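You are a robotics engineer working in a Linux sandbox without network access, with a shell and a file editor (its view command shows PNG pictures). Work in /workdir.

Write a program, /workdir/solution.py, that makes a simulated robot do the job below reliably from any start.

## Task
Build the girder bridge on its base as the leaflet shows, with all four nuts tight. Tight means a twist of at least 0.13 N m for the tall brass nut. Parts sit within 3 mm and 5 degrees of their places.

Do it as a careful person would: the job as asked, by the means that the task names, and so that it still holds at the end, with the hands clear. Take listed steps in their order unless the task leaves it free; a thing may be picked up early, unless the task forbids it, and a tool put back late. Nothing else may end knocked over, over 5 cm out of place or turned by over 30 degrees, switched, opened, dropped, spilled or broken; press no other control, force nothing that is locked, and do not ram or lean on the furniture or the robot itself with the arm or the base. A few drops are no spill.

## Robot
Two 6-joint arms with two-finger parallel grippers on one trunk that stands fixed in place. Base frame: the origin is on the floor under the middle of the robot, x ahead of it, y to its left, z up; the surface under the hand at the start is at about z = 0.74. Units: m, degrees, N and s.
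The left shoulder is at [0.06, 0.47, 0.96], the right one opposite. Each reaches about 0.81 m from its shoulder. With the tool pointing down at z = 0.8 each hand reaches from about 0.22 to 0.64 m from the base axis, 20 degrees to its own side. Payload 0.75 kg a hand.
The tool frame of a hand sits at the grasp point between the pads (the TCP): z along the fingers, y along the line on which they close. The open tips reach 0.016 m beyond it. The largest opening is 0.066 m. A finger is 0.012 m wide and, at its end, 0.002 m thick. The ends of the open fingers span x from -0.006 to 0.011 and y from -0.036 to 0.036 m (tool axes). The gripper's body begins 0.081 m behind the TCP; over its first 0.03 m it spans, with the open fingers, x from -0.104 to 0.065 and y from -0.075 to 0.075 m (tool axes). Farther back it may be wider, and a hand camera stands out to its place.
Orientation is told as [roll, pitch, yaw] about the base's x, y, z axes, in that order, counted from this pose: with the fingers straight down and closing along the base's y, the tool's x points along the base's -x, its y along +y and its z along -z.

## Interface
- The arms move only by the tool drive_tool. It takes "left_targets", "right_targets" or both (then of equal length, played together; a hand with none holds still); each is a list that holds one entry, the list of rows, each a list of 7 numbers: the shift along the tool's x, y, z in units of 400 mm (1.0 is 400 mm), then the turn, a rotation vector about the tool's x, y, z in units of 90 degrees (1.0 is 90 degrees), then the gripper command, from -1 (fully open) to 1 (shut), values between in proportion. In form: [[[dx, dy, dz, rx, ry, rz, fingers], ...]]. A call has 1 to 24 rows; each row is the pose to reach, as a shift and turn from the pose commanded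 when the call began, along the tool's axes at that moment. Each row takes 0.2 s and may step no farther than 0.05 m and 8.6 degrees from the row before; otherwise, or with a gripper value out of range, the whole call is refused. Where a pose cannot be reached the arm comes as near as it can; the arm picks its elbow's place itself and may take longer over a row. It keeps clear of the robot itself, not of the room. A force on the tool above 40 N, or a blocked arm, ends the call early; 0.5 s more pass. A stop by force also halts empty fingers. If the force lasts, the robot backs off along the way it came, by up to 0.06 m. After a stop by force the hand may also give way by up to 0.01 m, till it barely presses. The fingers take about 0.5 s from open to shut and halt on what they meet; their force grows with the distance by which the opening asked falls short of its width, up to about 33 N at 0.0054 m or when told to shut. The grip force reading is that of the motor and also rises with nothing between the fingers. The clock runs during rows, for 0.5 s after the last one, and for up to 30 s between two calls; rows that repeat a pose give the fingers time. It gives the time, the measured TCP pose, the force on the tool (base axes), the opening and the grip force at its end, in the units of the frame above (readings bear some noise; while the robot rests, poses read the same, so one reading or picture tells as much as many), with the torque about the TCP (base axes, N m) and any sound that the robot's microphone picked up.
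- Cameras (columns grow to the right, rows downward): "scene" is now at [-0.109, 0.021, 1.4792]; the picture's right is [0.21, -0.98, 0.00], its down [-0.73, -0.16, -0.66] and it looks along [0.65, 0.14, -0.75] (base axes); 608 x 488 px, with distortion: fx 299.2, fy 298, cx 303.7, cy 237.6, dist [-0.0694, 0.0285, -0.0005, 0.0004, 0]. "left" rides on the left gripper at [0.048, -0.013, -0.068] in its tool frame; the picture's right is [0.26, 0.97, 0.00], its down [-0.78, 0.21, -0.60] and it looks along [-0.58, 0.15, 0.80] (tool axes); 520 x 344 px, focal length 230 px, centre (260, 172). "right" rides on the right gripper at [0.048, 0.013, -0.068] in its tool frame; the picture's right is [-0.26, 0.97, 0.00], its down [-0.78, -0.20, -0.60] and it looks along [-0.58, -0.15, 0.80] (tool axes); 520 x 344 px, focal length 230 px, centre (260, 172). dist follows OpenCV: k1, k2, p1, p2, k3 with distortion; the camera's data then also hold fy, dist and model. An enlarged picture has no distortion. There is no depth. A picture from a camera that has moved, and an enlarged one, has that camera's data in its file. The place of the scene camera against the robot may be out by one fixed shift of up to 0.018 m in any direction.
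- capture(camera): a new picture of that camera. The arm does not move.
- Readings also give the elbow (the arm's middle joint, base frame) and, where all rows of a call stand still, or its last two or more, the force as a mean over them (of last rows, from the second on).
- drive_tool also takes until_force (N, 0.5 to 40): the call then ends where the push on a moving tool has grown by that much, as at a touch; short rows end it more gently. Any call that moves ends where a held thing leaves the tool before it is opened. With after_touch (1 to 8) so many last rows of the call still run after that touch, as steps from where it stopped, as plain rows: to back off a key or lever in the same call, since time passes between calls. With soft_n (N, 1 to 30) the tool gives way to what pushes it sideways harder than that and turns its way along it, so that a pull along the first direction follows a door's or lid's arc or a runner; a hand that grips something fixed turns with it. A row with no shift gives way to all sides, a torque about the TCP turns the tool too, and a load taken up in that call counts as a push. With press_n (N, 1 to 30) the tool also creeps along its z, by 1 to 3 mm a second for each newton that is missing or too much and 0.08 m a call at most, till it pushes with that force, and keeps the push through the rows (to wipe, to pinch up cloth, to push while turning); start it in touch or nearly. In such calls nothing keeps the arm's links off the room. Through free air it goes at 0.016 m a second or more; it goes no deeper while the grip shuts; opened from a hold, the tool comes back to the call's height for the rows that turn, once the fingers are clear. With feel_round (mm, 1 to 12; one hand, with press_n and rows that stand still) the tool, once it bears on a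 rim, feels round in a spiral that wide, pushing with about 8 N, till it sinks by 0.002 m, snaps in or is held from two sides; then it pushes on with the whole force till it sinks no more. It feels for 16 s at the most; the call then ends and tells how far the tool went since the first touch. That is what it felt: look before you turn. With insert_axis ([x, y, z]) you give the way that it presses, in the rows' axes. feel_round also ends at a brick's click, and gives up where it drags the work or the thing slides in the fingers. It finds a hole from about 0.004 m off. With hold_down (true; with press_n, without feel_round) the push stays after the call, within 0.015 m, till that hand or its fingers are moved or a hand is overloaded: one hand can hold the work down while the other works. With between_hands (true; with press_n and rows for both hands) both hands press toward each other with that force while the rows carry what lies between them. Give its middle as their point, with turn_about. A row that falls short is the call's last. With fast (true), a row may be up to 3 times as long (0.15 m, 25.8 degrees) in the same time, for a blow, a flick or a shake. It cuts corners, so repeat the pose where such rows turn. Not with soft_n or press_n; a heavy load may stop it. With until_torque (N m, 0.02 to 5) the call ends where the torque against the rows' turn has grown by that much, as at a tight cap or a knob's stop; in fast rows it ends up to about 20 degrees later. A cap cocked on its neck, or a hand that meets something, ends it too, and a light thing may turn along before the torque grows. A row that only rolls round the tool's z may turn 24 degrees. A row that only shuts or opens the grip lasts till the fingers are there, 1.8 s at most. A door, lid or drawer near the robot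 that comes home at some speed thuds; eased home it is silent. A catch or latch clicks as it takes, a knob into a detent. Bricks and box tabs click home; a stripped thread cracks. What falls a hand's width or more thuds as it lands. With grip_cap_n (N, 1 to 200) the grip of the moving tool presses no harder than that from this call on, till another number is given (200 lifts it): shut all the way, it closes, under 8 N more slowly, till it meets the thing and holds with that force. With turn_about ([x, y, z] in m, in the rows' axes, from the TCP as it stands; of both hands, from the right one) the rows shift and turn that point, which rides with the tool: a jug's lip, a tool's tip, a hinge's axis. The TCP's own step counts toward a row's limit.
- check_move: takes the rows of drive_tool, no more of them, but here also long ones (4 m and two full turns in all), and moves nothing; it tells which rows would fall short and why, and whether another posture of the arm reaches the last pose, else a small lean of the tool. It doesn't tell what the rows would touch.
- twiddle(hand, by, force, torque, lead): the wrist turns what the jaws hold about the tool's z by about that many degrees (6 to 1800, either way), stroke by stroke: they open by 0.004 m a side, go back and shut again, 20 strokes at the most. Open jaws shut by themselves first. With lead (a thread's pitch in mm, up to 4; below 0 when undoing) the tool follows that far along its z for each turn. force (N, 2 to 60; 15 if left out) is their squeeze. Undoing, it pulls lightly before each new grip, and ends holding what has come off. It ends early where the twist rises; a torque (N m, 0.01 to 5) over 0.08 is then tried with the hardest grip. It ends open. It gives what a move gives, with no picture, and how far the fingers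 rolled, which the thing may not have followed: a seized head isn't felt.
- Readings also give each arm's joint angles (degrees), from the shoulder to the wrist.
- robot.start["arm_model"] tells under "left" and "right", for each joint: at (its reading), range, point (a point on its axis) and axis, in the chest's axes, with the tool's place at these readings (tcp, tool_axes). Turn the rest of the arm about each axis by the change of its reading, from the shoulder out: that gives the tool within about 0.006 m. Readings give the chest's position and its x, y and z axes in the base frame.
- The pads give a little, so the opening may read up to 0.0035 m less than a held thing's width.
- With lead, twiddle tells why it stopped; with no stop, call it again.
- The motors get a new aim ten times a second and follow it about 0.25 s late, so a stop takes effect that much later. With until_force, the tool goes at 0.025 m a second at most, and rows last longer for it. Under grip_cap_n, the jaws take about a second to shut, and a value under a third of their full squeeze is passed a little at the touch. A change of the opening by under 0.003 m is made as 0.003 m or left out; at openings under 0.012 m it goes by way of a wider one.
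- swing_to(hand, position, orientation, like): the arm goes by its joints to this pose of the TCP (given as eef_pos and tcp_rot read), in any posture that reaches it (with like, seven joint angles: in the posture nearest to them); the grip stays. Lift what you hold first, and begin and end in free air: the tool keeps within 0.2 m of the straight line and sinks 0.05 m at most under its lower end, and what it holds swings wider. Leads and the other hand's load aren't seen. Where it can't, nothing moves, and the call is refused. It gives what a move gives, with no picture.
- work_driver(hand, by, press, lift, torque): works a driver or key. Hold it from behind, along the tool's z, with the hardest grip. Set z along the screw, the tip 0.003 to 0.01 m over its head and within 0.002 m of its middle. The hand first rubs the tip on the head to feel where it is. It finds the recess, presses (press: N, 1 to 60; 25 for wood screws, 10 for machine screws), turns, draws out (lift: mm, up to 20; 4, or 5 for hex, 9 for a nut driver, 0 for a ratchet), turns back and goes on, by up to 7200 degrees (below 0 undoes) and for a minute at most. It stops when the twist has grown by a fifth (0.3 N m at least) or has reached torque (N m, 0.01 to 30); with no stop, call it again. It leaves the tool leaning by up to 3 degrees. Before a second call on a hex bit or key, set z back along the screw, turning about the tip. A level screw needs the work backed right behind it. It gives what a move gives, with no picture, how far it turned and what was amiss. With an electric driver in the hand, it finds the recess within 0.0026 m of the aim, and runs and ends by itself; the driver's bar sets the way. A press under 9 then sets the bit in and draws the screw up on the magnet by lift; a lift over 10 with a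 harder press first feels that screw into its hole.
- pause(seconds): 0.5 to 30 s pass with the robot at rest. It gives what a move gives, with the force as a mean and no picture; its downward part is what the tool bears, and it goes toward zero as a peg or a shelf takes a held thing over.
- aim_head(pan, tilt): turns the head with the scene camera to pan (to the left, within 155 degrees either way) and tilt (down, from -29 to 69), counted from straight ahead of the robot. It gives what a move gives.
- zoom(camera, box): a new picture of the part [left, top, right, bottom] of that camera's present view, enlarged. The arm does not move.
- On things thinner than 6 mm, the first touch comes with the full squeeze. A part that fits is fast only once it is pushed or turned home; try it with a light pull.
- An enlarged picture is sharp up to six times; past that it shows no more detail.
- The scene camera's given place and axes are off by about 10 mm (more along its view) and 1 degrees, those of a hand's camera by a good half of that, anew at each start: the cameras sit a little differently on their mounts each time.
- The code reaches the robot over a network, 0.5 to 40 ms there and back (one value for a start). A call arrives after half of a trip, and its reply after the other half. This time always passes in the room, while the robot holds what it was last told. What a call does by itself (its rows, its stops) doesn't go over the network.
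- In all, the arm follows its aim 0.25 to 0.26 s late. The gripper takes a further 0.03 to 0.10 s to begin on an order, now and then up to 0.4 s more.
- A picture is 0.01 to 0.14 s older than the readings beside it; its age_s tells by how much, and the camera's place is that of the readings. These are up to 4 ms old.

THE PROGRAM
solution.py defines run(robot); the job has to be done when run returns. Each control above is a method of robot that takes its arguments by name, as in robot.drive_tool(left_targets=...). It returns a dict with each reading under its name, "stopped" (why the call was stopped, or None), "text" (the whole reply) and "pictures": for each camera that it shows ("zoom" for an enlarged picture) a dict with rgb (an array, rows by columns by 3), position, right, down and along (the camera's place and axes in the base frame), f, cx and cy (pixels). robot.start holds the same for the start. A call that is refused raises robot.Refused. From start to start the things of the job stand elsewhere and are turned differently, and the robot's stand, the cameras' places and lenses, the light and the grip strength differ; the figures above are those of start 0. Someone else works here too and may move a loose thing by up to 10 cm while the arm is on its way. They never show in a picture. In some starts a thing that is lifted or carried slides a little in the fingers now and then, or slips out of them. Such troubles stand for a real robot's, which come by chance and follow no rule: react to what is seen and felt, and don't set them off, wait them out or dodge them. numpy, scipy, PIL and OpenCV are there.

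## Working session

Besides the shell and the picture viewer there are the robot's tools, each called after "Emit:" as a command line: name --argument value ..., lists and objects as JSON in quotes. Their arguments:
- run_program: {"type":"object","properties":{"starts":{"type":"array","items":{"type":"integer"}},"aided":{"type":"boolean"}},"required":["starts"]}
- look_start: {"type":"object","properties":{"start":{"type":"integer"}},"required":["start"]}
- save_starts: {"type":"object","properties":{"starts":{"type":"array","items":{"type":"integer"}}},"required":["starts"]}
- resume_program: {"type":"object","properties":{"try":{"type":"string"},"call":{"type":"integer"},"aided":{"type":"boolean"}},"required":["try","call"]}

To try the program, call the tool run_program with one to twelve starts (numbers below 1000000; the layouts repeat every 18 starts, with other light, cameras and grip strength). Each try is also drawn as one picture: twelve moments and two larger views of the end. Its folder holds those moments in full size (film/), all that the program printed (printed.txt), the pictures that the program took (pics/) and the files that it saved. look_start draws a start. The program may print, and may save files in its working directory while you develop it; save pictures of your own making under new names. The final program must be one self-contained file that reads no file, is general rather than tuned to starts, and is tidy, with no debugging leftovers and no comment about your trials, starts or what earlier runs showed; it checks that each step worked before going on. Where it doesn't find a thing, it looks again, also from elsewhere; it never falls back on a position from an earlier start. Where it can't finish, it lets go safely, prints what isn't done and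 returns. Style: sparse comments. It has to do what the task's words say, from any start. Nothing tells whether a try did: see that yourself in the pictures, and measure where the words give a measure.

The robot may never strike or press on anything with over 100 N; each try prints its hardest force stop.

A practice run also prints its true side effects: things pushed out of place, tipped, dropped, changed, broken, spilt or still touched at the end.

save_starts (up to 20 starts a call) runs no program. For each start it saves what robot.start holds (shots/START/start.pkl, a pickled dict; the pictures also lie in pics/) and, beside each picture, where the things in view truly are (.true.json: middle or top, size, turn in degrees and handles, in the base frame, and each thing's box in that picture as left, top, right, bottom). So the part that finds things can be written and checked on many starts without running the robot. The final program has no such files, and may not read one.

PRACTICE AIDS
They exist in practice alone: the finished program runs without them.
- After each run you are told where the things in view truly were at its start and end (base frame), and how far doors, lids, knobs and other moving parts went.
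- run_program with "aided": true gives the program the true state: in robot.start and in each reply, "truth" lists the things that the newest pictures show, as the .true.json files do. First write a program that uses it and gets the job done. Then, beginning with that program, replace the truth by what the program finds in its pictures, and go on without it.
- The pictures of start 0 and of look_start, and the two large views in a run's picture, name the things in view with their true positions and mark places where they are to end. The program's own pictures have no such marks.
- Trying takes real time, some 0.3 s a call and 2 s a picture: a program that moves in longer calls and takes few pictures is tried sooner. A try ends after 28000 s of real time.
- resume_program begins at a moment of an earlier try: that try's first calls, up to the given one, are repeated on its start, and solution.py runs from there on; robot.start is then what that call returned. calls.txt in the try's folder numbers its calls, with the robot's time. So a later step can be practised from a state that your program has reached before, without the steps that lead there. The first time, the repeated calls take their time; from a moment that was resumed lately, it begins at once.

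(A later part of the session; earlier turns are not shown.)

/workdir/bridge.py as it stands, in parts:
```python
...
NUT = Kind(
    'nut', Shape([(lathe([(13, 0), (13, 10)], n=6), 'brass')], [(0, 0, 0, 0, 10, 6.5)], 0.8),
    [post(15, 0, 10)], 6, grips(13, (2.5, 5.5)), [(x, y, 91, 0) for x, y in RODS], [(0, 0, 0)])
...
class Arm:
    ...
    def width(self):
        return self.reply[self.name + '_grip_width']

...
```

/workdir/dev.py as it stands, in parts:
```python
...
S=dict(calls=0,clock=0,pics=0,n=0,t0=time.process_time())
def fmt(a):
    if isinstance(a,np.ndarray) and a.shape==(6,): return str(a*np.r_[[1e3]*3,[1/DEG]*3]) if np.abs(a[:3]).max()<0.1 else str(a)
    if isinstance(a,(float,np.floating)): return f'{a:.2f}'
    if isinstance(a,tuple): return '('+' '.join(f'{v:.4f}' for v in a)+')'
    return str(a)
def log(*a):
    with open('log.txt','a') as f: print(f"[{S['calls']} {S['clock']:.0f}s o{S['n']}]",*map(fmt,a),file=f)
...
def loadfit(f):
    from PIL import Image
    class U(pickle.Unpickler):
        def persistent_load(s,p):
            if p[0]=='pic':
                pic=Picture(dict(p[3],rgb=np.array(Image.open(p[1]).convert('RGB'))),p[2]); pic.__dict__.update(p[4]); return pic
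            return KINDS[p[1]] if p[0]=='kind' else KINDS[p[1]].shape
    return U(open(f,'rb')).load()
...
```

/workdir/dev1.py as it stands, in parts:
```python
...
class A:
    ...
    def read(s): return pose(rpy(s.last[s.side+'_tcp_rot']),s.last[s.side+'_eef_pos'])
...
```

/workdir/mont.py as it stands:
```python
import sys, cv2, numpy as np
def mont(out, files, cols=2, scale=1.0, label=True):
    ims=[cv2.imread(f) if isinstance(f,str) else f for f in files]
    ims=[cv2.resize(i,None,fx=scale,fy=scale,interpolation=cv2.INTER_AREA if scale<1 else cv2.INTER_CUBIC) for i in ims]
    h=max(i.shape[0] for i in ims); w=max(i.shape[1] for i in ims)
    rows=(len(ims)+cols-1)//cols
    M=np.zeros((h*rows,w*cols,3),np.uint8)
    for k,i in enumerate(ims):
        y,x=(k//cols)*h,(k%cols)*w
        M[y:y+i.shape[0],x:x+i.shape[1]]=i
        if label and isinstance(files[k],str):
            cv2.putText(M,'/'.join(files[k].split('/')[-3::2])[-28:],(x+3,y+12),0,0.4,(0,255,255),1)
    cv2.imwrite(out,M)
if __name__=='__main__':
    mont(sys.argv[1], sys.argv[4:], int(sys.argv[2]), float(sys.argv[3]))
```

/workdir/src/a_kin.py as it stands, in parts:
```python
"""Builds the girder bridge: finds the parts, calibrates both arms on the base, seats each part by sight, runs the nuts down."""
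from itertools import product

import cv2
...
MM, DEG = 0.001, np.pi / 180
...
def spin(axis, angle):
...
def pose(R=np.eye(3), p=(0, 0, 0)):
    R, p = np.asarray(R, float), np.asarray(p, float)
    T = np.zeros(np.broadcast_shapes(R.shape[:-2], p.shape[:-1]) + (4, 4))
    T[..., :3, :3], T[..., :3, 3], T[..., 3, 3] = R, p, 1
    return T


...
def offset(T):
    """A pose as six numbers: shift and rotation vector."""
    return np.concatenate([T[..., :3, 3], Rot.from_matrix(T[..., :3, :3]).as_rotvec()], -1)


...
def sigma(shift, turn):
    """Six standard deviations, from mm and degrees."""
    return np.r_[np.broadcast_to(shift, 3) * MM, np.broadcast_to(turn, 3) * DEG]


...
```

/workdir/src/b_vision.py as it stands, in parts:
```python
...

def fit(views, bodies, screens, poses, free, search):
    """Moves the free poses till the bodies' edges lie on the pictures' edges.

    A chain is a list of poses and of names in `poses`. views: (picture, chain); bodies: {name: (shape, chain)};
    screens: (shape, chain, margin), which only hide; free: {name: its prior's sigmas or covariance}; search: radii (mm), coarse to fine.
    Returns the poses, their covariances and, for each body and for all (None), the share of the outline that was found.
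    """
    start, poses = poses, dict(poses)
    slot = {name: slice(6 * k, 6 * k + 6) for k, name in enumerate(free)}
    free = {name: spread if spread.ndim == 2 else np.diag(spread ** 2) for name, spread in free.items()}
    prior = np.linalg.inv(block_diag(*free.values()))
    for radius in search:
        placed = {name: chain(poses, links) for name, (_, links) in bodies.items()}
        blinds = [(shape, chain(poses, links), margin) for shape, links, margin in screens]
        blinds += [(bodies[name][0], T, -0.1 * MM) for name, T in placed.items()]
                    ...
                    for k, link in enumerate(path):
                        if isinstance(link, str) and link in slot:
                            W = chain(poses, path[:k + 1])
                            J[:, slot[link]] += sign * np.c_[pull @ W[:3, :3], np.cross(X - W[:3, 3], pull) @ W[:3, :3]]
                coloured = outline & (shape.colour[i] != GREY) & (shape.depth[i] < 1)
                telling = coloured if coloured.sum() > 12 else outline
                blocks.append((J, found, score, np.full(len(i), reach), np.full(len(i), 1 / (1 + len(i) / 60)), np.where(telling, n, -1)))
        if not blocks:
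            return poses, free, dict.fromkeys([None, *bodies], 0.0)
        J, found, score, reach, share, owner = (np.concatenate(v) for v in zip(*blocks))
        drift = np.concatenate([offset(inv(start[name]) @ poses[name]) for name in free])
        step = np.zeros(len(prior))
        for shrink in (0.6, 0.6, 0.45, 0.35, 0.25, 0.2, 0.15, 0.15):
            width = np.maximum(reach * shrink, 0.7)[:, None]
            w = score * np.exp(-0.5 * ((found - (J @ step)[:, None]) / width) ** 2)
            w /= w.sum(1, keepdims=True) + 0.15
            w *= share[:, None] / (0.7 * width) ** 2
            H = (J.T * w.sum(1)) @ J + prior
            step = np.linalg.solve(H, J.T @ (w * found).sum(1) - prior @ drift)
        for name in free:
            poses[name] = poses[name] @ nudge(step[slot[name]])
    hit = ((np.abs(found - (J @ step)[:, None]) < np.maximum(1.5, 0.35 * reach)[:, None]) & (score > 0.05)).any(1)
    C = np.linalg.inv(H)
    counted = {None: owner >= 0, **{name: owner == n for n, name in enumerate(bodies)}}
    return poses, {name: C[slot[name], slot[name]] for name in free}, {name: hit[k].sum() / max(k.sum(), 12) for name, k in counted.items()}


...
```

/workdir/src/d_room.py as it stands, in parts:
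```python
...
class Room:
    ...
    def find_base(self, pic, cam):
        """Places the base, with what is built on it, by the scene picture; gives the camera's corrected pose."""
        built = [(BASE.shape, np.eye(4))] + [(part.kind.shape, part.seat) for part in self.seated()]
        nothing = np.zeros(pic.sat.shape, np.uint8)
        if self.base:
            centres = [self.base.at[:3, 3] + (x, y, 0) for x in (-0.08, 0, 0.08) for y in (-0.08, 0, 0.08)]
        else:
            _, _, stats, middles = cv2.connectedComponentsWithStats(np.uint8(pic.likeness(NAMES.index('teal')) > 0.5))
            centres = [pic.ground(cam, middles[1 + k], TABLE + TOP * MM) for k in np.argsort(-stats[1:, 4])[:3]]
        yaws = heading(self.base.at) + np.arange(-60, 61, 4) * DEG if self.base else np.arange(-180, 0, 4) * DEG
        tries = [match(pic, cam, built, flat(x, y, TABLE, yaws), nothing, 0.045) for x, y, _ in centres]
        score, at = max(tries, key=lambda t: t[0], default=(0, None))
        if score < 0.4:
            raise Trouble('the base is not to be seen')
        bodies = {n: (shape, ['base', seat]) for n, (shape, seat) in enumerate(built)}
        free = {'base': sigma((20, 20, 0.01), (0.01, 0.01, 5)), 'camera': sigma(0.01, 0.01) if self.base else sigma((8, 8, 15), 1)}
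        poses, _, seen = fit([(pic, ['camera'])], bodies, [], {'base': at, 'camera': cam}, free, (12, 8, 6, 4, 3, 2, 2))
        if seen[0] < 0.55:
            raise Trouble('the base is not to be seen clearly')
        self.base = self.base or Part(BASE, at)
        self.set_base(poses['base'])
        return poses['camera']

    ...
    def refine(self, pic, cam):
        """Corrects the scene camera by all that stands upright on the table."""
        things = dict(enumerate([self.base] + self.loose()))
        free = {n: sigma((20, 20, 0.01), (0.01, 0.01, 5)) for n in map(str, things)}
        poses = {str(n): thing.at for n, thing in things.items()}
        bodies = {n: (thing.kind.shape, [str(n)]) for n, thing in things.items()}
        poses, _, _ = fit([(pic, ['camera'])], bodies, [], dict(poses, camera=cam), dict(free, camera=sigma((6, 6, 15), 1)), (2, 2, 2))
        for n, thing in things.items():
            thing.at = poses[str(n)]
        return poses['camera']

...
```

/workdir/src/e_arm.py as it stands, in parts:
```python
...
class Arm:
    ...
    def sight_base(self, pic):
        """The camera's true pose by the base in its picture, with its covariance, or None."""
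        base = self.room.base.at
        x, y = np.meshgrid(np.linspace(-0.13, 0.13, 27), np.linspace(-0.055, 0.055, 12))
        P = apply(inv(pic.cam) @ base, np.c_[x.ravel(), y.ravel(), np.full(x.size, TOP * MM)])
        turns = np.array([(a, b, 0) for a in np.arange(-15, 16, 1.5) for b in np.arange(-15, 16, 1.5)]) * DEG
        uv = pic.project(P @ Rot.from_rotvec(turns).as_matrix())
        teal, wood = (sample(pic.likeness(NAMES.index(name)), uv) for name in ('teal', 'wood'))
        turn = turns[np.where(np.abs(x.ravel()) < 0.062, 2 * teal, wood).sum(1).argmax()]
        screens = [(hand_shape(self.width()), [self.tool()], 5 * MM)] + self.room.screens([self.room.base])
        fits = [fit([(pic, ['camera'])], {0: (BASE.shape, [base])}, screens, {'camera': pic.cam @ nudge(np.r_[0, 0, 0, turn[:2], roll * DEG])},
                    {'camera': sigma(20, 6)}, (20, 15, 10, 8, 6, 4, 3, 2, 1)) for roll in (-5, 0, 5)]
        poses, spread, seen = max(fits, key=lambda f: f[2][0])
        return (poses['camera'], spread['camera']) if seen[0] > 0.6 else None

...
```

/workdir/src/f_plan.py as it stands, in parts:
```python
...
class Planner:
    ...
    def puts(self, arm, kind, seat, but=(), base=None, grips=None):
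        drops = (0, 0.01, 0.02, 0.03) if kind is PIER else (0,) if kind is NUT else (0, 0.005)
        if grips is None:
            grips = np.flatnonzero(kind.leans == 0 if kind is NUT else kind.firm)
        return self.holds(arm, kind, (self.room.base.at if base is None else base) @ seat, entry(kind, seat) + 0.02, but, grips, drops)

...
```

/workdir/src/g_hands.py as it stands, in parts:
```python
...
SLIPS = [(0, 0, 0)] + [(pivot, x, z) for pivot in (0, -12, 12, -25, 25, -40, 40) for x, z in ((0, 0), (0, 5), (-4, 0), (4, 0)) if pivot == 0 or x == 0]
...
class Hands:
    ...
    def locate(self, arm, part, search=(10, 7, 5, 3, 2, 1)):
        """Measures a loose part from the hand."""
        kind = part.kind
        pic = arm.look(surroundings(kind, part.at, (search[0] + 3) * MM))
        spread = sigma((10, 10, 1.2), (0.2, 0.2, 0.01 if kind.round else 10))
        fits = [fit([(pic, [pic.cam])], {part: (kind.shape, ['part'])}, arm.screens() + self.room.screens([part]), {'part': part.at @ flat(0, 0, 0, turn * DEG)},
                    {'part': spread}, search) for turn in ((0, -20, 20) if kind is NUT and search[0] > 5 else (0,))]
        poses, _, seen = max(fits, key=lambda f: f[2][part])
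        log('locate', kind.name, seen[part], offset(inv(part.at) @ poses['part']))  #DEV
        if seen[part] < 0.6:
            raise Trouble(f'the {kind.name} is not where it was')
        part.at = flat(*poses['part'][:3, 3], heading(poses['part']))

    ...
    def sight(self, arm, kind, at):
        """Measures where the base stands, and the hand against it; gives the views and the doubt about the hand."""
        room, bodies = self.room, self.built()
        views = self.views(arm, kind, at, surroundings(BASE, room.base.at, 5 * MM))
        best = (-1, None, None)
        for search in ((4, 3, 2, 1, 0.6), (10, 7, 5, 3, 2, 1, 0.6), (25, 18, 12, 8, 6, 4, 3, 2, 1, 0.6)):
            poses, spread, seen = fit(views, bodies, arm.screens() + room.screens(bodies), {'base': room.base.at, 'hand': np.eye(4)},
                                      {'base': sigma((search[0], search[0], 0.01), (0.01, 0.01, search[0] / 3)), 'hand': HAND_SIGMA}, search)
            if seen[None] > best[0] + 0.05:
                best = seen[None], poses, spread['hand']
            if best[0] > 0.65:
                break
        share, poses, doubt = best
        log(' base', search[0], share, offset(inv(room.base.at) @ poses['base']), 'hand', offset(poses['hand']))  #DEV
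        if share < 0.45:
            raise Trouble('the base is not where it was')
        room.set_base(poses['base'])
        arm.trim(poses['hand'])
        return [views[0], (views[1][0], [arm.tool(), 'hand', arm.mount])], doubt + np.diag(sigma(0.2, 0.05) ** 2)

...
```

```bash
cd /workdir && cat dev.py solution.py build.sh lg.sh
```

```text
"""Dev harness: logging, overlays, checkpoints."""
import os,sys,pickle,time,json,builtins,traceback
import numpy as np,cv2
import bridge
from bridge import *
np.set_printoptions(precision=1,suppress=True,linewidth=200)
S=dict(calls=0,clock=0,pics=0,n=0,t0=time.process_time())
def fmt(a):
    if isinstance(a,np.ndarray) and a.shape==(6,): return str(a*np.r_[[1e3]*3,[1/DEG]*3]) if np.abs(a[:3]).max()<0.1 else str(a)
    if isinstance(a,(float,np.floating)): return f'{a:.2f}'
    if isinstance(a,tuple): return '('+' '.join(f'{v:.4f}' for v in a)+')'
    return str(a)
def log(*a):
    with open('log.txt','a') as f: print(f"[{S['calls']} {S['clock']:.0f}s o{S['n']}]",*map(fmt,a),file=f)
def describe(m):
    k=m.part.kind; g=k.grips[m.grip]
    return f"MOVE {k.name} {m.arm.name[0]} lean {k.leans[m.grip]:.0f} pad {apply(g,PAD)*1e3} c {m.cost:.1f}={m.pick.cost:.1f}+{m.put.cost:.1f} drop {m.put.drop*1e3:.0f} {m.pick.at[:2,3]*1e3}->{m.put.at[:3,3]*1e3} {'SEAT' if m.seat is not None else ''}"
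bridge.log=log; bridge.describe=describe
class Proxy:
    def __init__(s,r): s.r=r; s.start=r.start; s.Refused=r.Refused
    def __getattr__(s,n):
        f=getattr(s.r,n)
        def g(**k):
            r=f(**k); S['calls']+=1; S['clock']=r.get('clock',S['clock']); S['last']=r
            if n in('zoom','capture'):
                for k,p in r['pictures'].items():
                    os.makedirs('p',exist_ok=True); p['src']=os.path.abspath(f"p/{S['calls']}.png"); cv2.imwrite(p['src'],np.asarray(p['rgb'])[...,::-1],[16,1])
            extra=[l for l in r['text'].split('\n') if l and not l.startswith(('clock','left_','right_','chest','head pan','left joints','right joints'))]
            if n not in('zoom','capture') and (r.get('stopped') or extra): log('!!',n,r.get('stopped'),extra)
            return r
        return g
def overlay(views,bodies,screens,poses):
    ims=[]
    for pic,mount in views:
        cam=chain(poses,mount); im=np.clip(pic.rgb,0,255).astype(np.uint8)[...,::-1].copy()
        pl={n:chain(poses,l) for n,(s,l) in bodies.items()}
        bl=[(s,chain(poses,l),m) for s,l,m in screens]+[(bodies[n][0],T,-1e-4) for n,T in pl.items()]
        for n,(s,l) in bodies.items():
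            i,uv,nn,o=visible(pic,cam,s,pl[n],bl,spacing=5)
            for (u,v),oo in zip(uv,o): cv2.circle(im,(int(u*16),int(v*16)),12,(255,0,255) if oo else (255,255,0),-1,cv2.LINE_AA,4)
        ims.append(im)
    h=max(i.shape[0] for i in ims); return np.hstack([np.pad(i,((0,h-i.shape[0]),(0,0),(0,0))) for i in ims])
_fit=bridge.fit
def fit(views,bodies,screens,poses,free,search):
    r=_fit(views,bodies,screens,poses,free,search)
    if views[0][0].size[0]<700 and 'camera' not in free and S.get('draw',1):
        os.makedirs('o',exist_ok=True); S['n']+=1; cv2.imwrite(f"o/{S['n']}.jpg",overlay(views,bodies,screens,r[0]),[1,80])
        with open(f"o/{S['n']}.pkl",'wb') as f: F(f).dump((views,bodies,screens,poses,free,search))
    return r
bridge.fit=fit
_init=Picture.__init__
def init(s,data,grey=None): _init(s,data,grey); s.src=data.get('src'); s.data={k:v for k,v in data.items() if k!='rgb'}
Picture.__init__=init
class F(pickle.Pickler):
    def persistent_id(s,o):
        if isinstance(o,Picture): return ('pic',o.src,o.grey,o.data,{k:getattr(o,k) for k in ('cam','tool','q') if hasattr(o,k)})
        if isinstance(o,Kind): return ('kind',o.name)
        if isinstance(o,Shape):
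            for k in KINDS.values():
                if k.shape is o: return ('shape',k.name)
def loadfit(f):
    from PIL import Image
    class U(pickle.Unpickler):
        def persistent_load(s,p):
            if p[0]=='pic':
                pic=Picture(dict(p[3],rgb=np.array(Image.open(p[1]).convert('RGB'))),p[2]); pic.__dict__.update(p[4]); return pic
            return KINDS[p[1]] if p[0]=='kind' else KINDS[p[1]].shape
    return U(open(f,'rb')).load()
KINDS={k.name:k for k in KIT+(BASE,)}
class P(pickle.Pickler):
    def persistent_id(s,o): return 'robot' if isinstance(o,Proxy) else o.name if isinstance(o,Kind) else None
def save(job,tag=''):
    os.makedirs('ck',exist_ok=True); import gzip
    with gzip.open(f"ck/{S['calls']}.pkl",'wb',1) as f: P(f).dump(job)
    if not os.path.exists('ck/start.pkl'): pickle.dump(job.robot.start,open('ck/start.pkl','wb'))
    log('CHECKPOINT',tag,'cpu',time.process_time()-S['t0'])
def load(robot,run,call):
    import gzip
    class U(pickle.Unpickler):
        def persistent_load(s,p): return robot if p=='robot' else KINDS[p]
    robot.start=pickle.load(open(f'/workdir/runs/{run}/ck/start.pkl','rb')); S['calls']=call
    return U(gzip.open(f'/workdir/runs/{run}/ck/{call}.pkl')).load()
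def wake(job):
    r=job.robot.pause(seconds=0.5)
    for a in job.arms:
        p=a.parked; a.note(r); a.adrift=True; a.aim=a.q; a.parked=p and abs(r[a.name+'_eef_pos'][1])>0.4
import sys; sys.path.insert(0,'/workdir')
from dev import *
def run(robot):
    job=load(Proxy(robot),'025_start0',692); room=job.room; H=job.hands
    for p in room.parts: p.tight=False
    try:
        while 1:
            todo=[p for p in room.seated() if p.kind is NUT and not p.tight]
            if todo: job.run_down(todo[0])
            elif len(job.open_seats(NUT))==4: job.step(NUT)
            else: break
            save(job)
    except Exception:
        log(traceback.format_exc()); print(traceback.format_exc()[-100:]); save(job)
#!/bin/bash
cd /workdir && cat src/*.py > bridge.py && python -m py_compile bridge.py
#!/bin/bash
# compact log: counts strokes instead of listing them
python - "$@" <<'P'
import sys,re
n=0
for l in open(f'/workdir/runs/{sys.argv[1]}/log.txt'):
    if re.search(r'over False| align ',l): n+=1; continue
    if re.search(sys.argv[2] if len(sys.argv)>2 else 'MOVE|check|  in |Trouble|!!|sink',l):
        print((f'({n})' if n else ''),re.sub(r' +',' ',re.sub(r'\[(\d+) \d+s (o\d+)\]',r'\1 \2',l.rstrip()))[:150]); n=0
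P
```

```bash
cd /workdir && cat t22.py; ls runs | tail -8; grep -v 'over False\| align' runs/029_start0/log.txt | cut -c1-190 | head -50
```

```text
from dev import *
S['draw']=0
ims=[]
for nb in (72,82,84,86,92):
    views,bodies,screens,poses,free,search=loadfit(f'runs/021_start0/o/{nb}.pkl')
    v2,b2,s2,p2,f2,se2=loadfit(f'runs/021_start0/o/{nb-1}.pkl')
    free['hand']=sigma(1.5,0.3)
    P,C,seen=fit(views,bodies,screens,poses,free,search)
    (part,(shape,links)),=b2.items()
    b={0:(shape,[links[0],'hand']+links[1:])}
    sc=s2
    P2,C2,seen2=fit([views[0],views[2]],b,sc,dict(p2,hand=P['hand']),dict(f2,hand=C['hand']+np.diag(sigma(.2,.05)**2)),(3,2,1.5,1,.6))
    at=chain(P2,b[0][1]); h=apply(inv(P['base'])@at,TRUSS.holes)
    print(nb,'hand',fmt(offset(P['hand'])),np.sqrt(np.diag(C['hand']))[:3]*1e3,fmt(offset(P2['hand'])),'slip',fmt(offset(P2['slip'])),round(seen2[0],2),'holes',((np.abs(h)-[.1016,.0381,.1166])*np.sign(h)).ravel()*1e3)
    ims.append(overlay(views[:1],b,sc,P2)[:260])
from mont import mont
mont('v/a.png',ims[:4],2,1.3)
022_start0
023_start0
024_start0
025_start0
026_start0
027_start0
028_start0
029_start0
[692 0s o0] MOVE nut r lean 0 pad [-2.5  0.   5.5] c 0.8=0.0+0.7 drop 0 [ 543.6 -227.1]->[387.4 -87.2 846.6] SEAT
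[695 911s o3] locate nut 1.00 [ -0.3  -0.7   1.4  -0.   -0.  -19. ]
[695 911s o3] CHECKPOINT  cpu 0.37
[695 911s o3] MOVE nut r lean 0 pad [-2.5  0.   5.5] c 0.8=0.0+0.7 drop 0 [ 477.2 -234.7]->[387.4 -87.2 846.6] SEAT
[698 917s o6] locate nut 0.98 [-0.6 -0.2  1.3 -0.  -0.   5.9]
[700 920s o7] locate nut 0.96 [ 0.2 -0.1 -0.2 -0.  -0.   0. ]
[701 921s o7]  down [-0.   0.6 -1.   0.1 -0.   0.1] [-0.4  0.4  1. ]
[702 922s o7]  width 12.00 13.00 32.70
[705 924s o8]  inspect 0 1.00 [ 0.3 -0.1 -0.3  0.3 -0.1 -0.1] hand [-0.5  0.8  0.5 -0.  -0.   0. ] 12.00
[711 932s o9]  base 4 0.77 [-0.3  0.4  0.  -0.   0.   0. ] hand [ 0.3 -0.7  0.3 -0.1  0.2 -0.1]
[711 932s o10]  inspect 0 0.96 [-0.2 -0.   0.3 -0.1  0.  -0.4] hand [-0.1  0.2  0.1  0.   0.   0. ] 12.00
[715 935s o11]  base 4 0.76 [-0.1  0.   0.  -0.   0.   0. ] hand [-0.  -0.8  0.8 -0.1  0.3 -0. ]
[715 935s o12]  inspect 0 0.88 [ 0.1  0.1 -0.2 -0.4  0.   0.3] hand [-0.  0.  0.  0.  0.  0.] 12.00
[715 935s o12]  over True 0.98 0.74 0.31 [ 0.4 -0.9] [0.2, -0.5, -0.2, 0.0, -0.2, -0.2] 76.00
[720 941s o13]  base 4 0.77 [-0. -0.  0. -0.  0.  0.] hand [ 0.2 -0.7  0.7 -0.   0.2 -0.1]
[720 941s o14]  inspect 0 0.83 [ 0.  -0.  -0.   0.1  0.1 -0.1] hand [-0.  0.  0.  0.  0.  0.] 12.00
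[720 941s o14]  over True 0.56 -0.57 0.18 [-0.4  0.4] [0.2, -0.4, -0.2, 0.1, 0.1, -0.1] 76.51
[725 945s o15]  base 4 0.80 [-0.1  0.2  0.  -0.   0.  -0.1] hand [ 0.4  0.   1.1  0.2  0.5 -0.1]
[725 945s o26]  inspect 10 0.85 [ -7.6  -0.8   9.3  -0.4 -32.   -0.7] hand [ 0.   0.1  0.  -0.   0.  -0. ] 12.00
[725 945s o26]  in 9.91 -10.78 -0.78 31.93
[730 951s o27]  base 4 0.82 [ 0.9 -1.8  0.  -0.   0.  -0.5] hand [-0.6  0.5  0.9  0.4  0.3  0.1]
[730 951s o44]  inspect 16 0.71 [-2.1 -0.9  3.7  1.2 -0.5  0.3] hand [0. 0. 0. 0. 0. 0.] 12.00
[730 951s o44]  over True 2.70 -4.41 1.47 [-0.9 -2.5] [0.2, -0.4, -0.2, 0.1, 0.1, -0.1] 78.55
[734 955s o45]  base 4 0.83 [-0.   0.1  0.  -0.   0.   0. ] hand [-0.4  0.6  0.9  0.4  0.3  0.1]
[734 955s o46]  inspect 0 0.96 [-1.2 -0.7  1.8  1.4  0.4 -2.7] hand [0. 0. 0. 0. 0. 0.] 12.00
[734 955s o46]  over True 0.25 -2.82 0.40 [ 0.1 -0.2] [0.2, -0.4, -0.1, -0.2, -0.1, 0.3] 77.23
[738 957s o47]  base 4 0.83 [-0.1 -0.1  0.  -0.   0.  -0. ] hand [-0.5  0.4  0.9  0.4  0.3  0.1]
[738 957s o48]  inspect 0 1.00 [-0.2 -0.3  1.   0.  -1.4 -0.2] hand [0. 0. 0. 0. 0. 0.] 12.00
[738 957s o48]  in 1.07 -6.23 3.77 1.04
[739 962s o48]  twist 3.77 227.82 False [-0.12, -0.02, 0.1] 12.00
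[741 965s o48] !! drive_tool None ['heard: thud']
[745 966s o49]  base 4 0.82 [ 0.1  0.   0.  -0.   0.   0. ] hand [ 0.5  0.4  0.5 -0.2 -0.1 -0.1]
[745 966s o52]  check 0.36 [ -2.9  -2.5  -5.7   6.6  -2.1 -12.7]
[745 966s o52] Traceback (most recent call last):
  File "solution.py", line 10, in run
    elif len(job.open_seats(NUT))==4: job.step(NUT)
                                      ~~~~~~~~^^^^^
  File "/workdir/bridge.py", line 1651, in step
    self.carry(move)
    ~~~~~~~~~~^^^^^^
  File "/workdir/bridge.py", line 1643, in carry
    self.hands.start_nut(move)
    ~~~~~~~~~~~~~~~~~~~~^^^^^^
  File "/workdir/bridge.py", line 1555, in start_nut
    return self.twist(arm, nut)
           ~~~~~~~~~~^^^^^^^^^^
  File "/workdir/bridge.py", line 1583, in twist
    d = self.measure(arm, nut, seat, sigma((1, 1, 1.5), (2, 2, 15)))
  File "/workdir/bridge.py", line 1504, in measure
    raise Trouble(f'the {part.kind.name} is not to be seen in its place')
```

```bash
cd /workdir && cat mont.py; python - <<'P'
import cv2,numpy as np
from mont import mont
ims=[cv2.imread(f'runs/029_start0/o/{n}.jpg') for n in (14,16,26,44,46,48)]
print([i.shape for i in ims])
mont('v/a.png',ims,2,0.8)
P
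```

```text
import sys, cv2, numpy as np
def mont(out, files, cols=2, scale=1.0, label=True):
    ims=[cv2.imread(f) if isinstance(f,str) else f for f in files]
    ims=[cv2.resize(i,None,fx=scale,fy=scale,interpolation=cv2.INTER_AREA if scale<1 else cv2.INTER_CUBIC) for i in ims]
    h=max(i.shape[0] for i in ims); w=max(i.shape[1] for i in ims)
    rows=(len(ims)+cols-1)//cols
    M=np.zeros((h*rows,w*cols,3),np.uint8)
    for k,i in enumerate(ims):
        y,x=(k//cols)*h,(k%cols)*w
        M[y:y+i.shape[0],x:x+i.shape[1]]=i
        if label and isinstance(files[k],str):
            cv2.putText(M,'/'.join(files[k].split('/')[-3::2])[-28:],(x+3,y+12),0,0.4,(0,255,255),1)
    cv2.imwrite(out,M)
if __name__=='__main__':
    mont(sys.argv[1], sys.argv[4:], int(sys.argv[2]), float(sys.argv[3]))
[(486, 1128, 3), (486, 1128, 3), (486, 1128, 3), (486, 1128, 3), (486, 1128, 3), (486, 1128, 3)]
```

View /workdir/v/a.png

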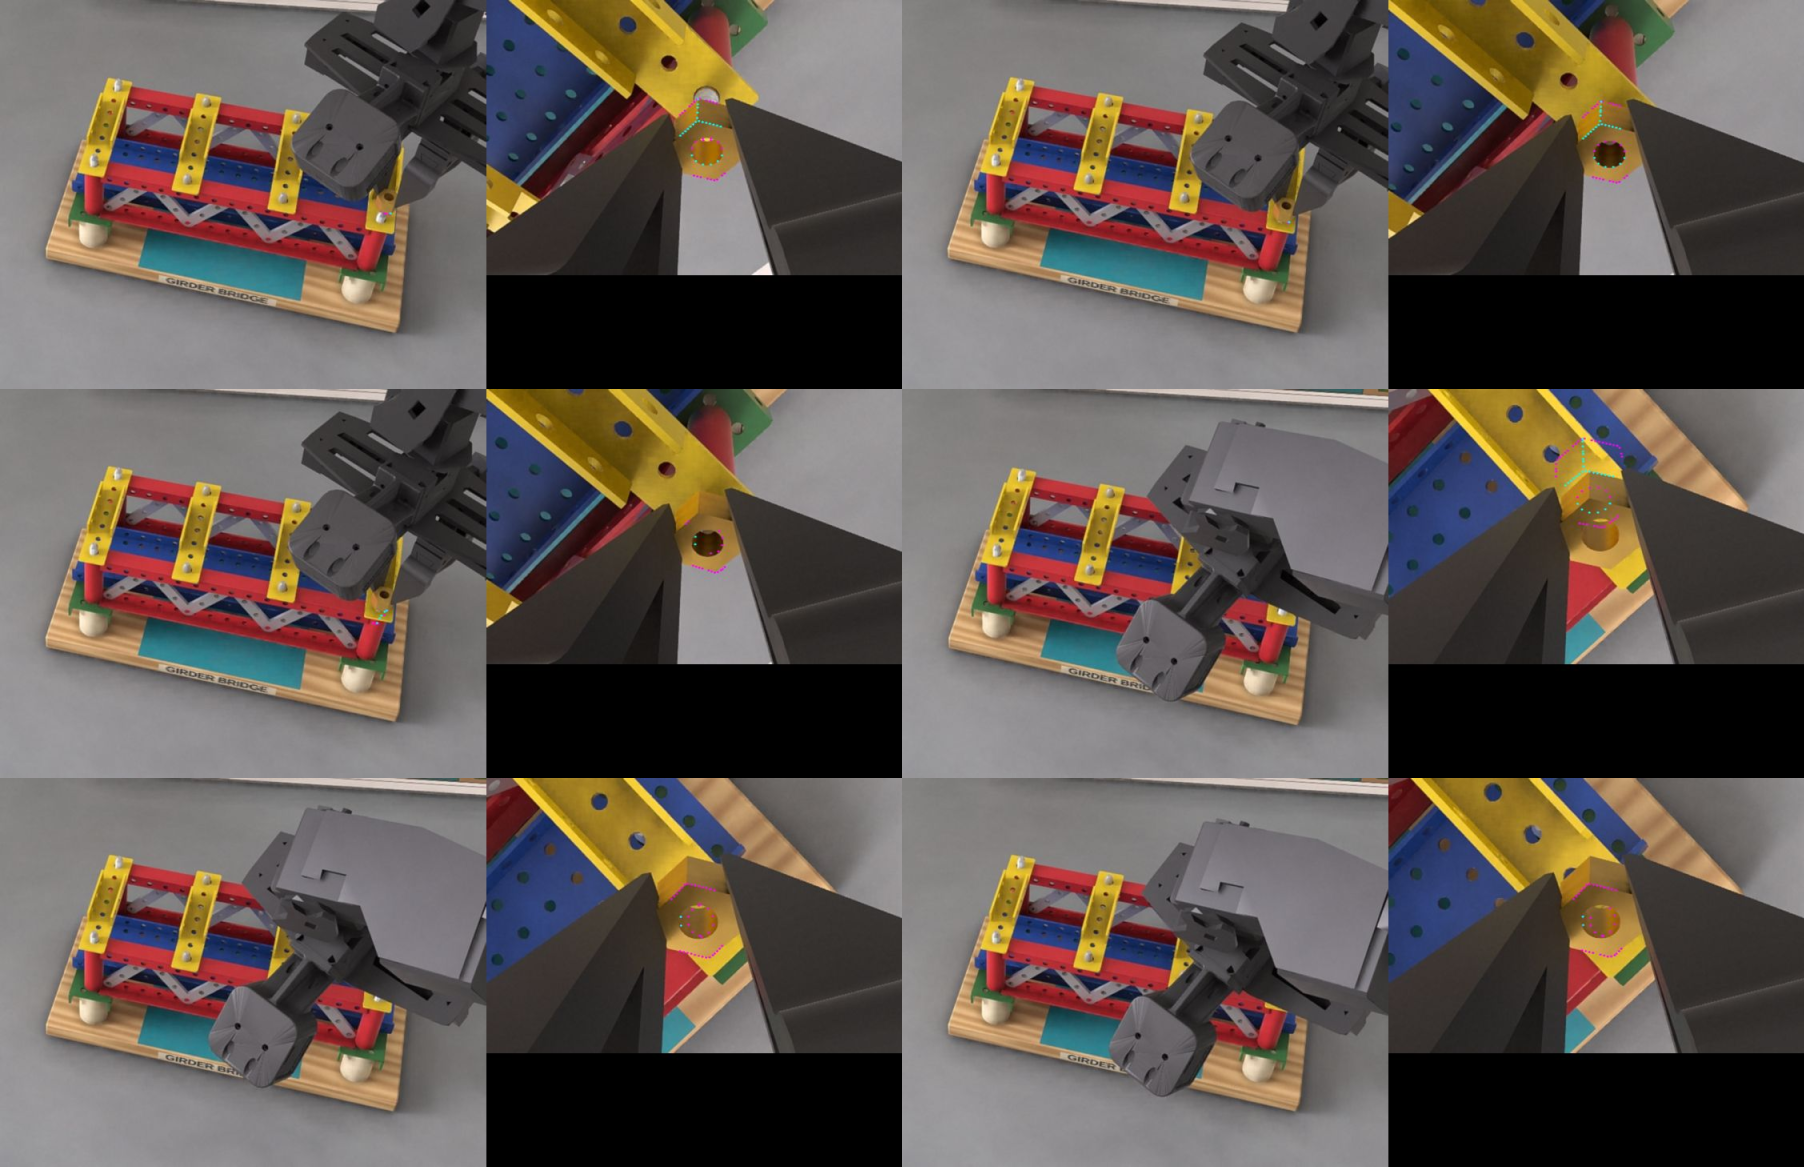

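```bash
cd /workdir && python - <<'P'
import re
def sub(f,a,b,n=1):
    s=open(f).read(); assert s.count(a)>=1,(f,a); 
    if n==1: assert s.count(a)==1,(f,a,s.count(a))
    open(f,'w').write(s.replace(a,b))
sub('src/a_kin.py','from itertools import product\n','from collections import namedtuple\nfrom itertools import product\n')
f='src/b_vision.py'
sub(f,'''def fit(views, bodies''','''Fit = namedtuple('Fit', 'poses spread share merit')


def fit(views, bodies''')
sub(f,'''    Returns the poses, their covariances and, for each body and for all (None), the share of the outline that was found.
''','''    Gives the poses, their covariances, the share of the outline that was found for each body and for all (None), and the net count of edges found.
''')
sub(f,"return poses, free, dict.fromkeys([None, *bodies], 0.0)","return Fit(poses, free, dict.fromkeys([None, *bodies], 0.0), 0.0)")
sub(f,'''    return poses, {name: C[slot[name], slot[name]] for name in free}, {name: hit[k].sum() / max(k.sum(), 12) for name, k in counted.items()}
''','''    return Fit(poses, {name: C[slot[name], slot[name]] for name in free},
               {name: hit[k].sum() / max(k.sum(), 12) for name, k in counted.items()}, hit.sum() - 0.5 * (~hit).sum())
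''')
f='src/d_room.py'
sub(f,"poses, _, seen = fit(","poses, _, seen, _ = fit(",0)
sub(f,"poses, _, _ = fit([(pic, ['camera'])], bodies, [], dict(poses, camera=cam), dict(free, camera=sigma((6, 6, 15), 1)), (2, 2, 2))","poses = fit([(pic, ['camera'])], bodies, [], dict(poses, camera=cam), dict(free, camera=sigma((6, 6, 15), 1)), (2, 2, 2)).poses")
f='src/e_arm.py'
sub(f,"poses, spread, seen = max(fits, key=lambda f: f[2][0])","poses, spread, seen, _ = max(fits, key=lambda f: f.share[0])")
f='src/g_hands.py'
sub(f,"poses, _, seen = max(fits, key=lambda f: f[2][part])","poses, _, seen, _ = max(fits, key=lambda f: f.merit)",0)
sub(f,"poses, spread, seen = fit(views, bodies, arm.screens() + room.screens(bodies)","poses, spread, seen, _ = fit(views, bodies, arm.screens() + room.screens(bodies)")
sub('src/f_plan.py',"(0,) if kind is NUT else (0, 0.005)","(0.007,) if kind is NUT else (0, 0.005)")
P
./build.sh; cat > t23.py <<'P'
from dev import *
import re,sys
S['draw']=0
run=sys.argv[1]
for l in open(f'runs/{run}/log.txt'):
    m=re.search(r'o(\d+)\]  inspect (\d+) ([\d.]+)',l)
    if not m: continue
    k=int(m[1])-int(m[2])
    if len(sys.argv)>2 and str(k) not in sys.argv[2:]: continue
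    views,bodies,screens,poses,free,search=loadfit(f'runs/{run}/o/{k}.pkl')
    part,=bodies
    out=[]
    for n,(pivot,x,z) in enumerate(SLIPS):
        f=fit(views,bodies,screens,{'slip': pose(spin(1, pivot * DEG), (x * MM, 0, z * MM)), 'hand': np.eye(4)},free,(5, 3, 2, 1, 0.6) if n else (3, 2, 1.5, 1, 0.6))
        out.append((f.merit,f.share[part],offset(f.poses['slip'])))
    print(k,part.kind.name,'first',fmt(out[0][0]),fmt(out[0][1]),fmt(out[0][2]))
    far=[o for o in out if np.linalg.norm((o[2]-out[0][2])*[1e3,1e3,1e3,20,20,20])>2]
    for o in sorted(far,key=lambda o:-o[0])[:2]: print('      ',*map(fmt,o))
P
python t23.py 029_start0 8 10 12 14 16
```

```text
8 nut first 54.00 1.00 [ 0.3 -0.1 -0.3  0.3 -0.1 -0.1]
       23.50 0.80 [-0.1  0.5 -2.1  0.1 21.1 -2.9]
       23.00 0.76 [-0.2  0.5 -2.  -0.1 21.3 -3. ]
10 nut first 52.50 0.96 [-0.2 -0.   0.3 -0.1  0.  -0.4]
       23.50 0.70 [-1.2  0.1  0.1  1.5 22.  -2.5]
       22.00 0.70 [-1.2  0.1  0.1  1.7 21.9 -2.3]
12 nut first 49.00 0.88 [ 0.1  0.1 -0.2 -0.4  0.   0.3]
       17.50 0.71 [-0.9  0.3 -0.8  0.8 21.5 -1.2]
       17.50 0.71 [-0.9  0.3 -0.7  0.9 21.6 -1.2]
14 nut first 44.50 0.83 [ 0.  -0.  -0.   0.1  0.1 -0.1]
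       17.50 0.57 [-0.7  0.2 -0.9  0.2 21.8 -1.2]
       16.00 0.57 [-0.7  0.2 -0.8  0.3 21.7 -1.4]
16 nut first 42.50 0.68 [-0.4  0.1 -0.2 -0.4  0.5  0.3]
       19.00 0.85 [ -7.6  -0.8   9.3  -0.4 -32.   -0.7]
       16.00 0.85 [ -7.3  -0.7   9.   -0.2 -30.1  -0.2]
```

```bash
cd /workdir && timeout 500 python t23.py 022_start0 | awk 'NR<=200' | python -c "
import sys,re
L=sys.stdin.read().split('\n'); i=0
while i<len(L):
    if ' first ' in L[i]:
        a=L[i].split(); o=[l for l in L[i+1:i+2] if l.startswith('   ')]
        print(a[0],a[1],a[3],a[4],'| other',(o[0].split()[:2] if o else ''))
    i+=1
"
```

```text
8 truss 529.00 0.87 | other ['111.00', '0.47']
10 truss 518.50 0.93 | other ['495.00', '0.93']
12 truss 497.00 0.93 | other ['478.00', '0.93']
14 truss 498.50 0.94 | other ['60.00', '0.44']
16 truss 458.50 0.93 | other ['108.00', '0.49']
22 truss 464.00 0.89 | other ['86.50', '0.44']
24 truss 389.00 0.89 | other ['135.50', '0.57']
26 truss 401.50 0.89 | other ['75.00', '0.44']
28 truss 397.50 0.88 | other ['67.00', '0.46']
30 truss 238.50 0.86 | other ['82.00', '0.50']
35 tie 256.00 0.97 | other ['66.00', '0.52']
37 tie 248.50 0.94 | other ['190.50', '0.77']
39 tie 250.50 0.94 | other ['182.50', '0.78']
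41 tie 212.50 0.94 | other ['49.00', '0.57']
43 tie 209.00 0.94 | other ['54.00', '0.59']
48 tie 273.50 0.96 | other ['36.50', '0.45']
50 tie 249.50 0.94 | other ['99.50', '0.62']
52 tie 253.50 0.91 | other ['90.50', '0.59']
54 tie 237.00 0.93 | other ['66.00', '0.58']
59 tie 221.50 0.99 | other ['70.50', '0.53']
61 tie 171.50 0.97 | other ['96.00', '0.71']
63 tie 174.50 0.97 | other ['80.50', '0.71']
65 tie 158.50 0.99 | other ['83.00', '0.64']
73 tie 187.00 0.98 | other ['106.00', '0.69']
74 tie 297.00 0.96 | other ['181.50', '0.65']
75 tie 279.00 0.97 | other ['181.50', '0.69']
78 tie 218.00 0.96 | other ['131.50', '0.71']
80 tie 222.00 0.91 | other ['54.50', '0.54']
82 tie 230.50 0.92 | other ['69.00', '0.60']
84 tie 211.50 0.94 | other ['48.50', '0.54']
86 tie 208.00 0.92 | other ['46.50', '0.53']
```

```bash
cd /workdir && cat > ed.py <<'P'
def sub(f,a,b,n=1):
    f=f if '/' in f or f.endswith('.py') and '_' not in f[:2] else 'src/'+f
    s=open(f).read(); assert s.count(a)>=1,(f,a)
    if n==1: assert s.count(a)==1,(f,a,s.count(a))
    open(f,'w').write(s.replace(a,b))
def between(f,a,b,new):
    """replace from the start of a up to (not including) b"""
    f='src/'+f; s=open(f).read(); assert s.count(a)==1,(f,a,s.count(a))
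    i=s.index(a); j=len(s) if b is None else s.index(b,i+1)
    open(f,'w').write(s[:i]+new+s[j:])
P
python - <<'P'
from ed import *
between('g_hands.py',"        best = (-1, 0, None)\n        for n, (pivot","        if share < 0.5:","""        fits = []
        for pivot, x, z in SLIPS:
            fits.append(fit(views, bodies, screens, {'slip': pose(spin(1, pivot * DEG), (x * MM, 0, z * MM)), 'hand': np.eye(4)},
                            {'slip': sigma((3, 0.6, 3), (1.5, 8, 2)), 'hand': doubt}, (5, 3, 2, 1, 0.6) if fits else (3, 2, 1.5, 1, 0.6)))
            if fits[0].share[part] > 0.8 and np.linalg.norm(offset(fits[0].poses['slip']) / sigma(3, 5)) < 1:
                break
        best = max(fits, key=lambda f: f.merit * (1.1 if f is fits[0] else 1))
        poses, share = best.poses, best.share[part]
        log(' inspect', len(fits) - 1, share, best.merit, offset(poses['slip']), 'hand', offset(poses['hand']), arm.width() * 1e3)  #DEV
""")
P
./build.sh
```

```text
(no output)
```

Emit:
resume_program --try "025_start0" --call 692

```text
start 0: the program ran to its end; ended at 1212 s after 180 calls; force stops 0; side effects: none; picture: runs/030_start0/film.png
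truly, at the start (base frame, m): bridge base middle [0.528, -0.025, 0.798], turned -90.0 degrees; cream pier middle [0.651, 0.213, 0.758], turned 172.0 degrees; cream pier middle [0.695, 0.276, 0.758], turned -94.0 degrees; cream pier middle [0.559, 0.312, 0.758], turned -140.0 degrees; cream pier middle [0.624, 0.13, 0.758], turned 175.0 degrees; green cross girder middle [0.527, 0.168, 0.75], turned 3.0 degrees; green cross girder middle [0.368, 0.154, 0.75], turned -14.0 degrees; blue bridge deck middle [0.413, -0.025, 0.746], turned -90.0 degrees; red side truss middle [0.352, -0.072, 0.77], turned 83.0 degrees; red side truss middle [0.284, 0.038, 0.77], turned 91.0 degrees; yellow top tie middle [0.3, 0.303, 0.746], turned -102.0 degrees; yellow top tie middle [0.406, 0.326, 0.746], turned -105.0 degrees; yellow top tie middle [0.744, 0.364, 0.746], turned 18.0 degrees; yellow top tie middle [0.351, 0.269, 0.746], turned -88.0 degrees; tall brass nut middle [0.476, -0.239, 0.745], turned 135.0 degrees; tall brass nut middle [0.542, -0.232, 0.745], turned -141.0 degrees
truly, at the end (base frame, m): bridge base middle [0.434, 0.02, 0.798], turned -92.0 degrees; cream pier middle [0.393, -0.079, 0.774], turned -126.0 degrees; cream pier middle [0.401, 0.124, 0.774], turned -173.0 degrees; cream pier middle [0.477, 0.121, 0.774], turned 140.0 degrees; green cross girder middle [0.438, 0.122, 0.792], turned -2.0 degrees; green cross girder middle [0.43, -0.081, 0.792], turned 178.0 degrees; blue bridge deck middle [0.434, 0.021, 0.799], turned -92.0 degrees; red side truss middle [0.473, 0.019, 0.824], turned 88.0 degrees; red side truss middle [0.396, 0.022, 0.824], turned 88.0 degrees; yellow top tie middle [0.436, 0.054, 0.851], turned -2.0 degrees; yellow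 top tie middle [0.434, -0.014, 0.851], turned 178.0 degrees; yellow top tie middle [0.431, -0.082, 0.851], turned -2.0 degrees; yellow top tie middle [0.438, 0.122, 0.851], turned -2.0 degrees; tall brass nut middle [0.392, -0.08, 0.852], turned -138.0 degrees; tall brass nut middle [0.542, -0.232, 0.745], turned -141.0 degrees; tall brass nut middle [0.455, -0.3, 0.745], turned 158.0 degrees
.kind.name} is not to be seen in its place')
bridge.Trouble: the nut is not to be seen in its place
```

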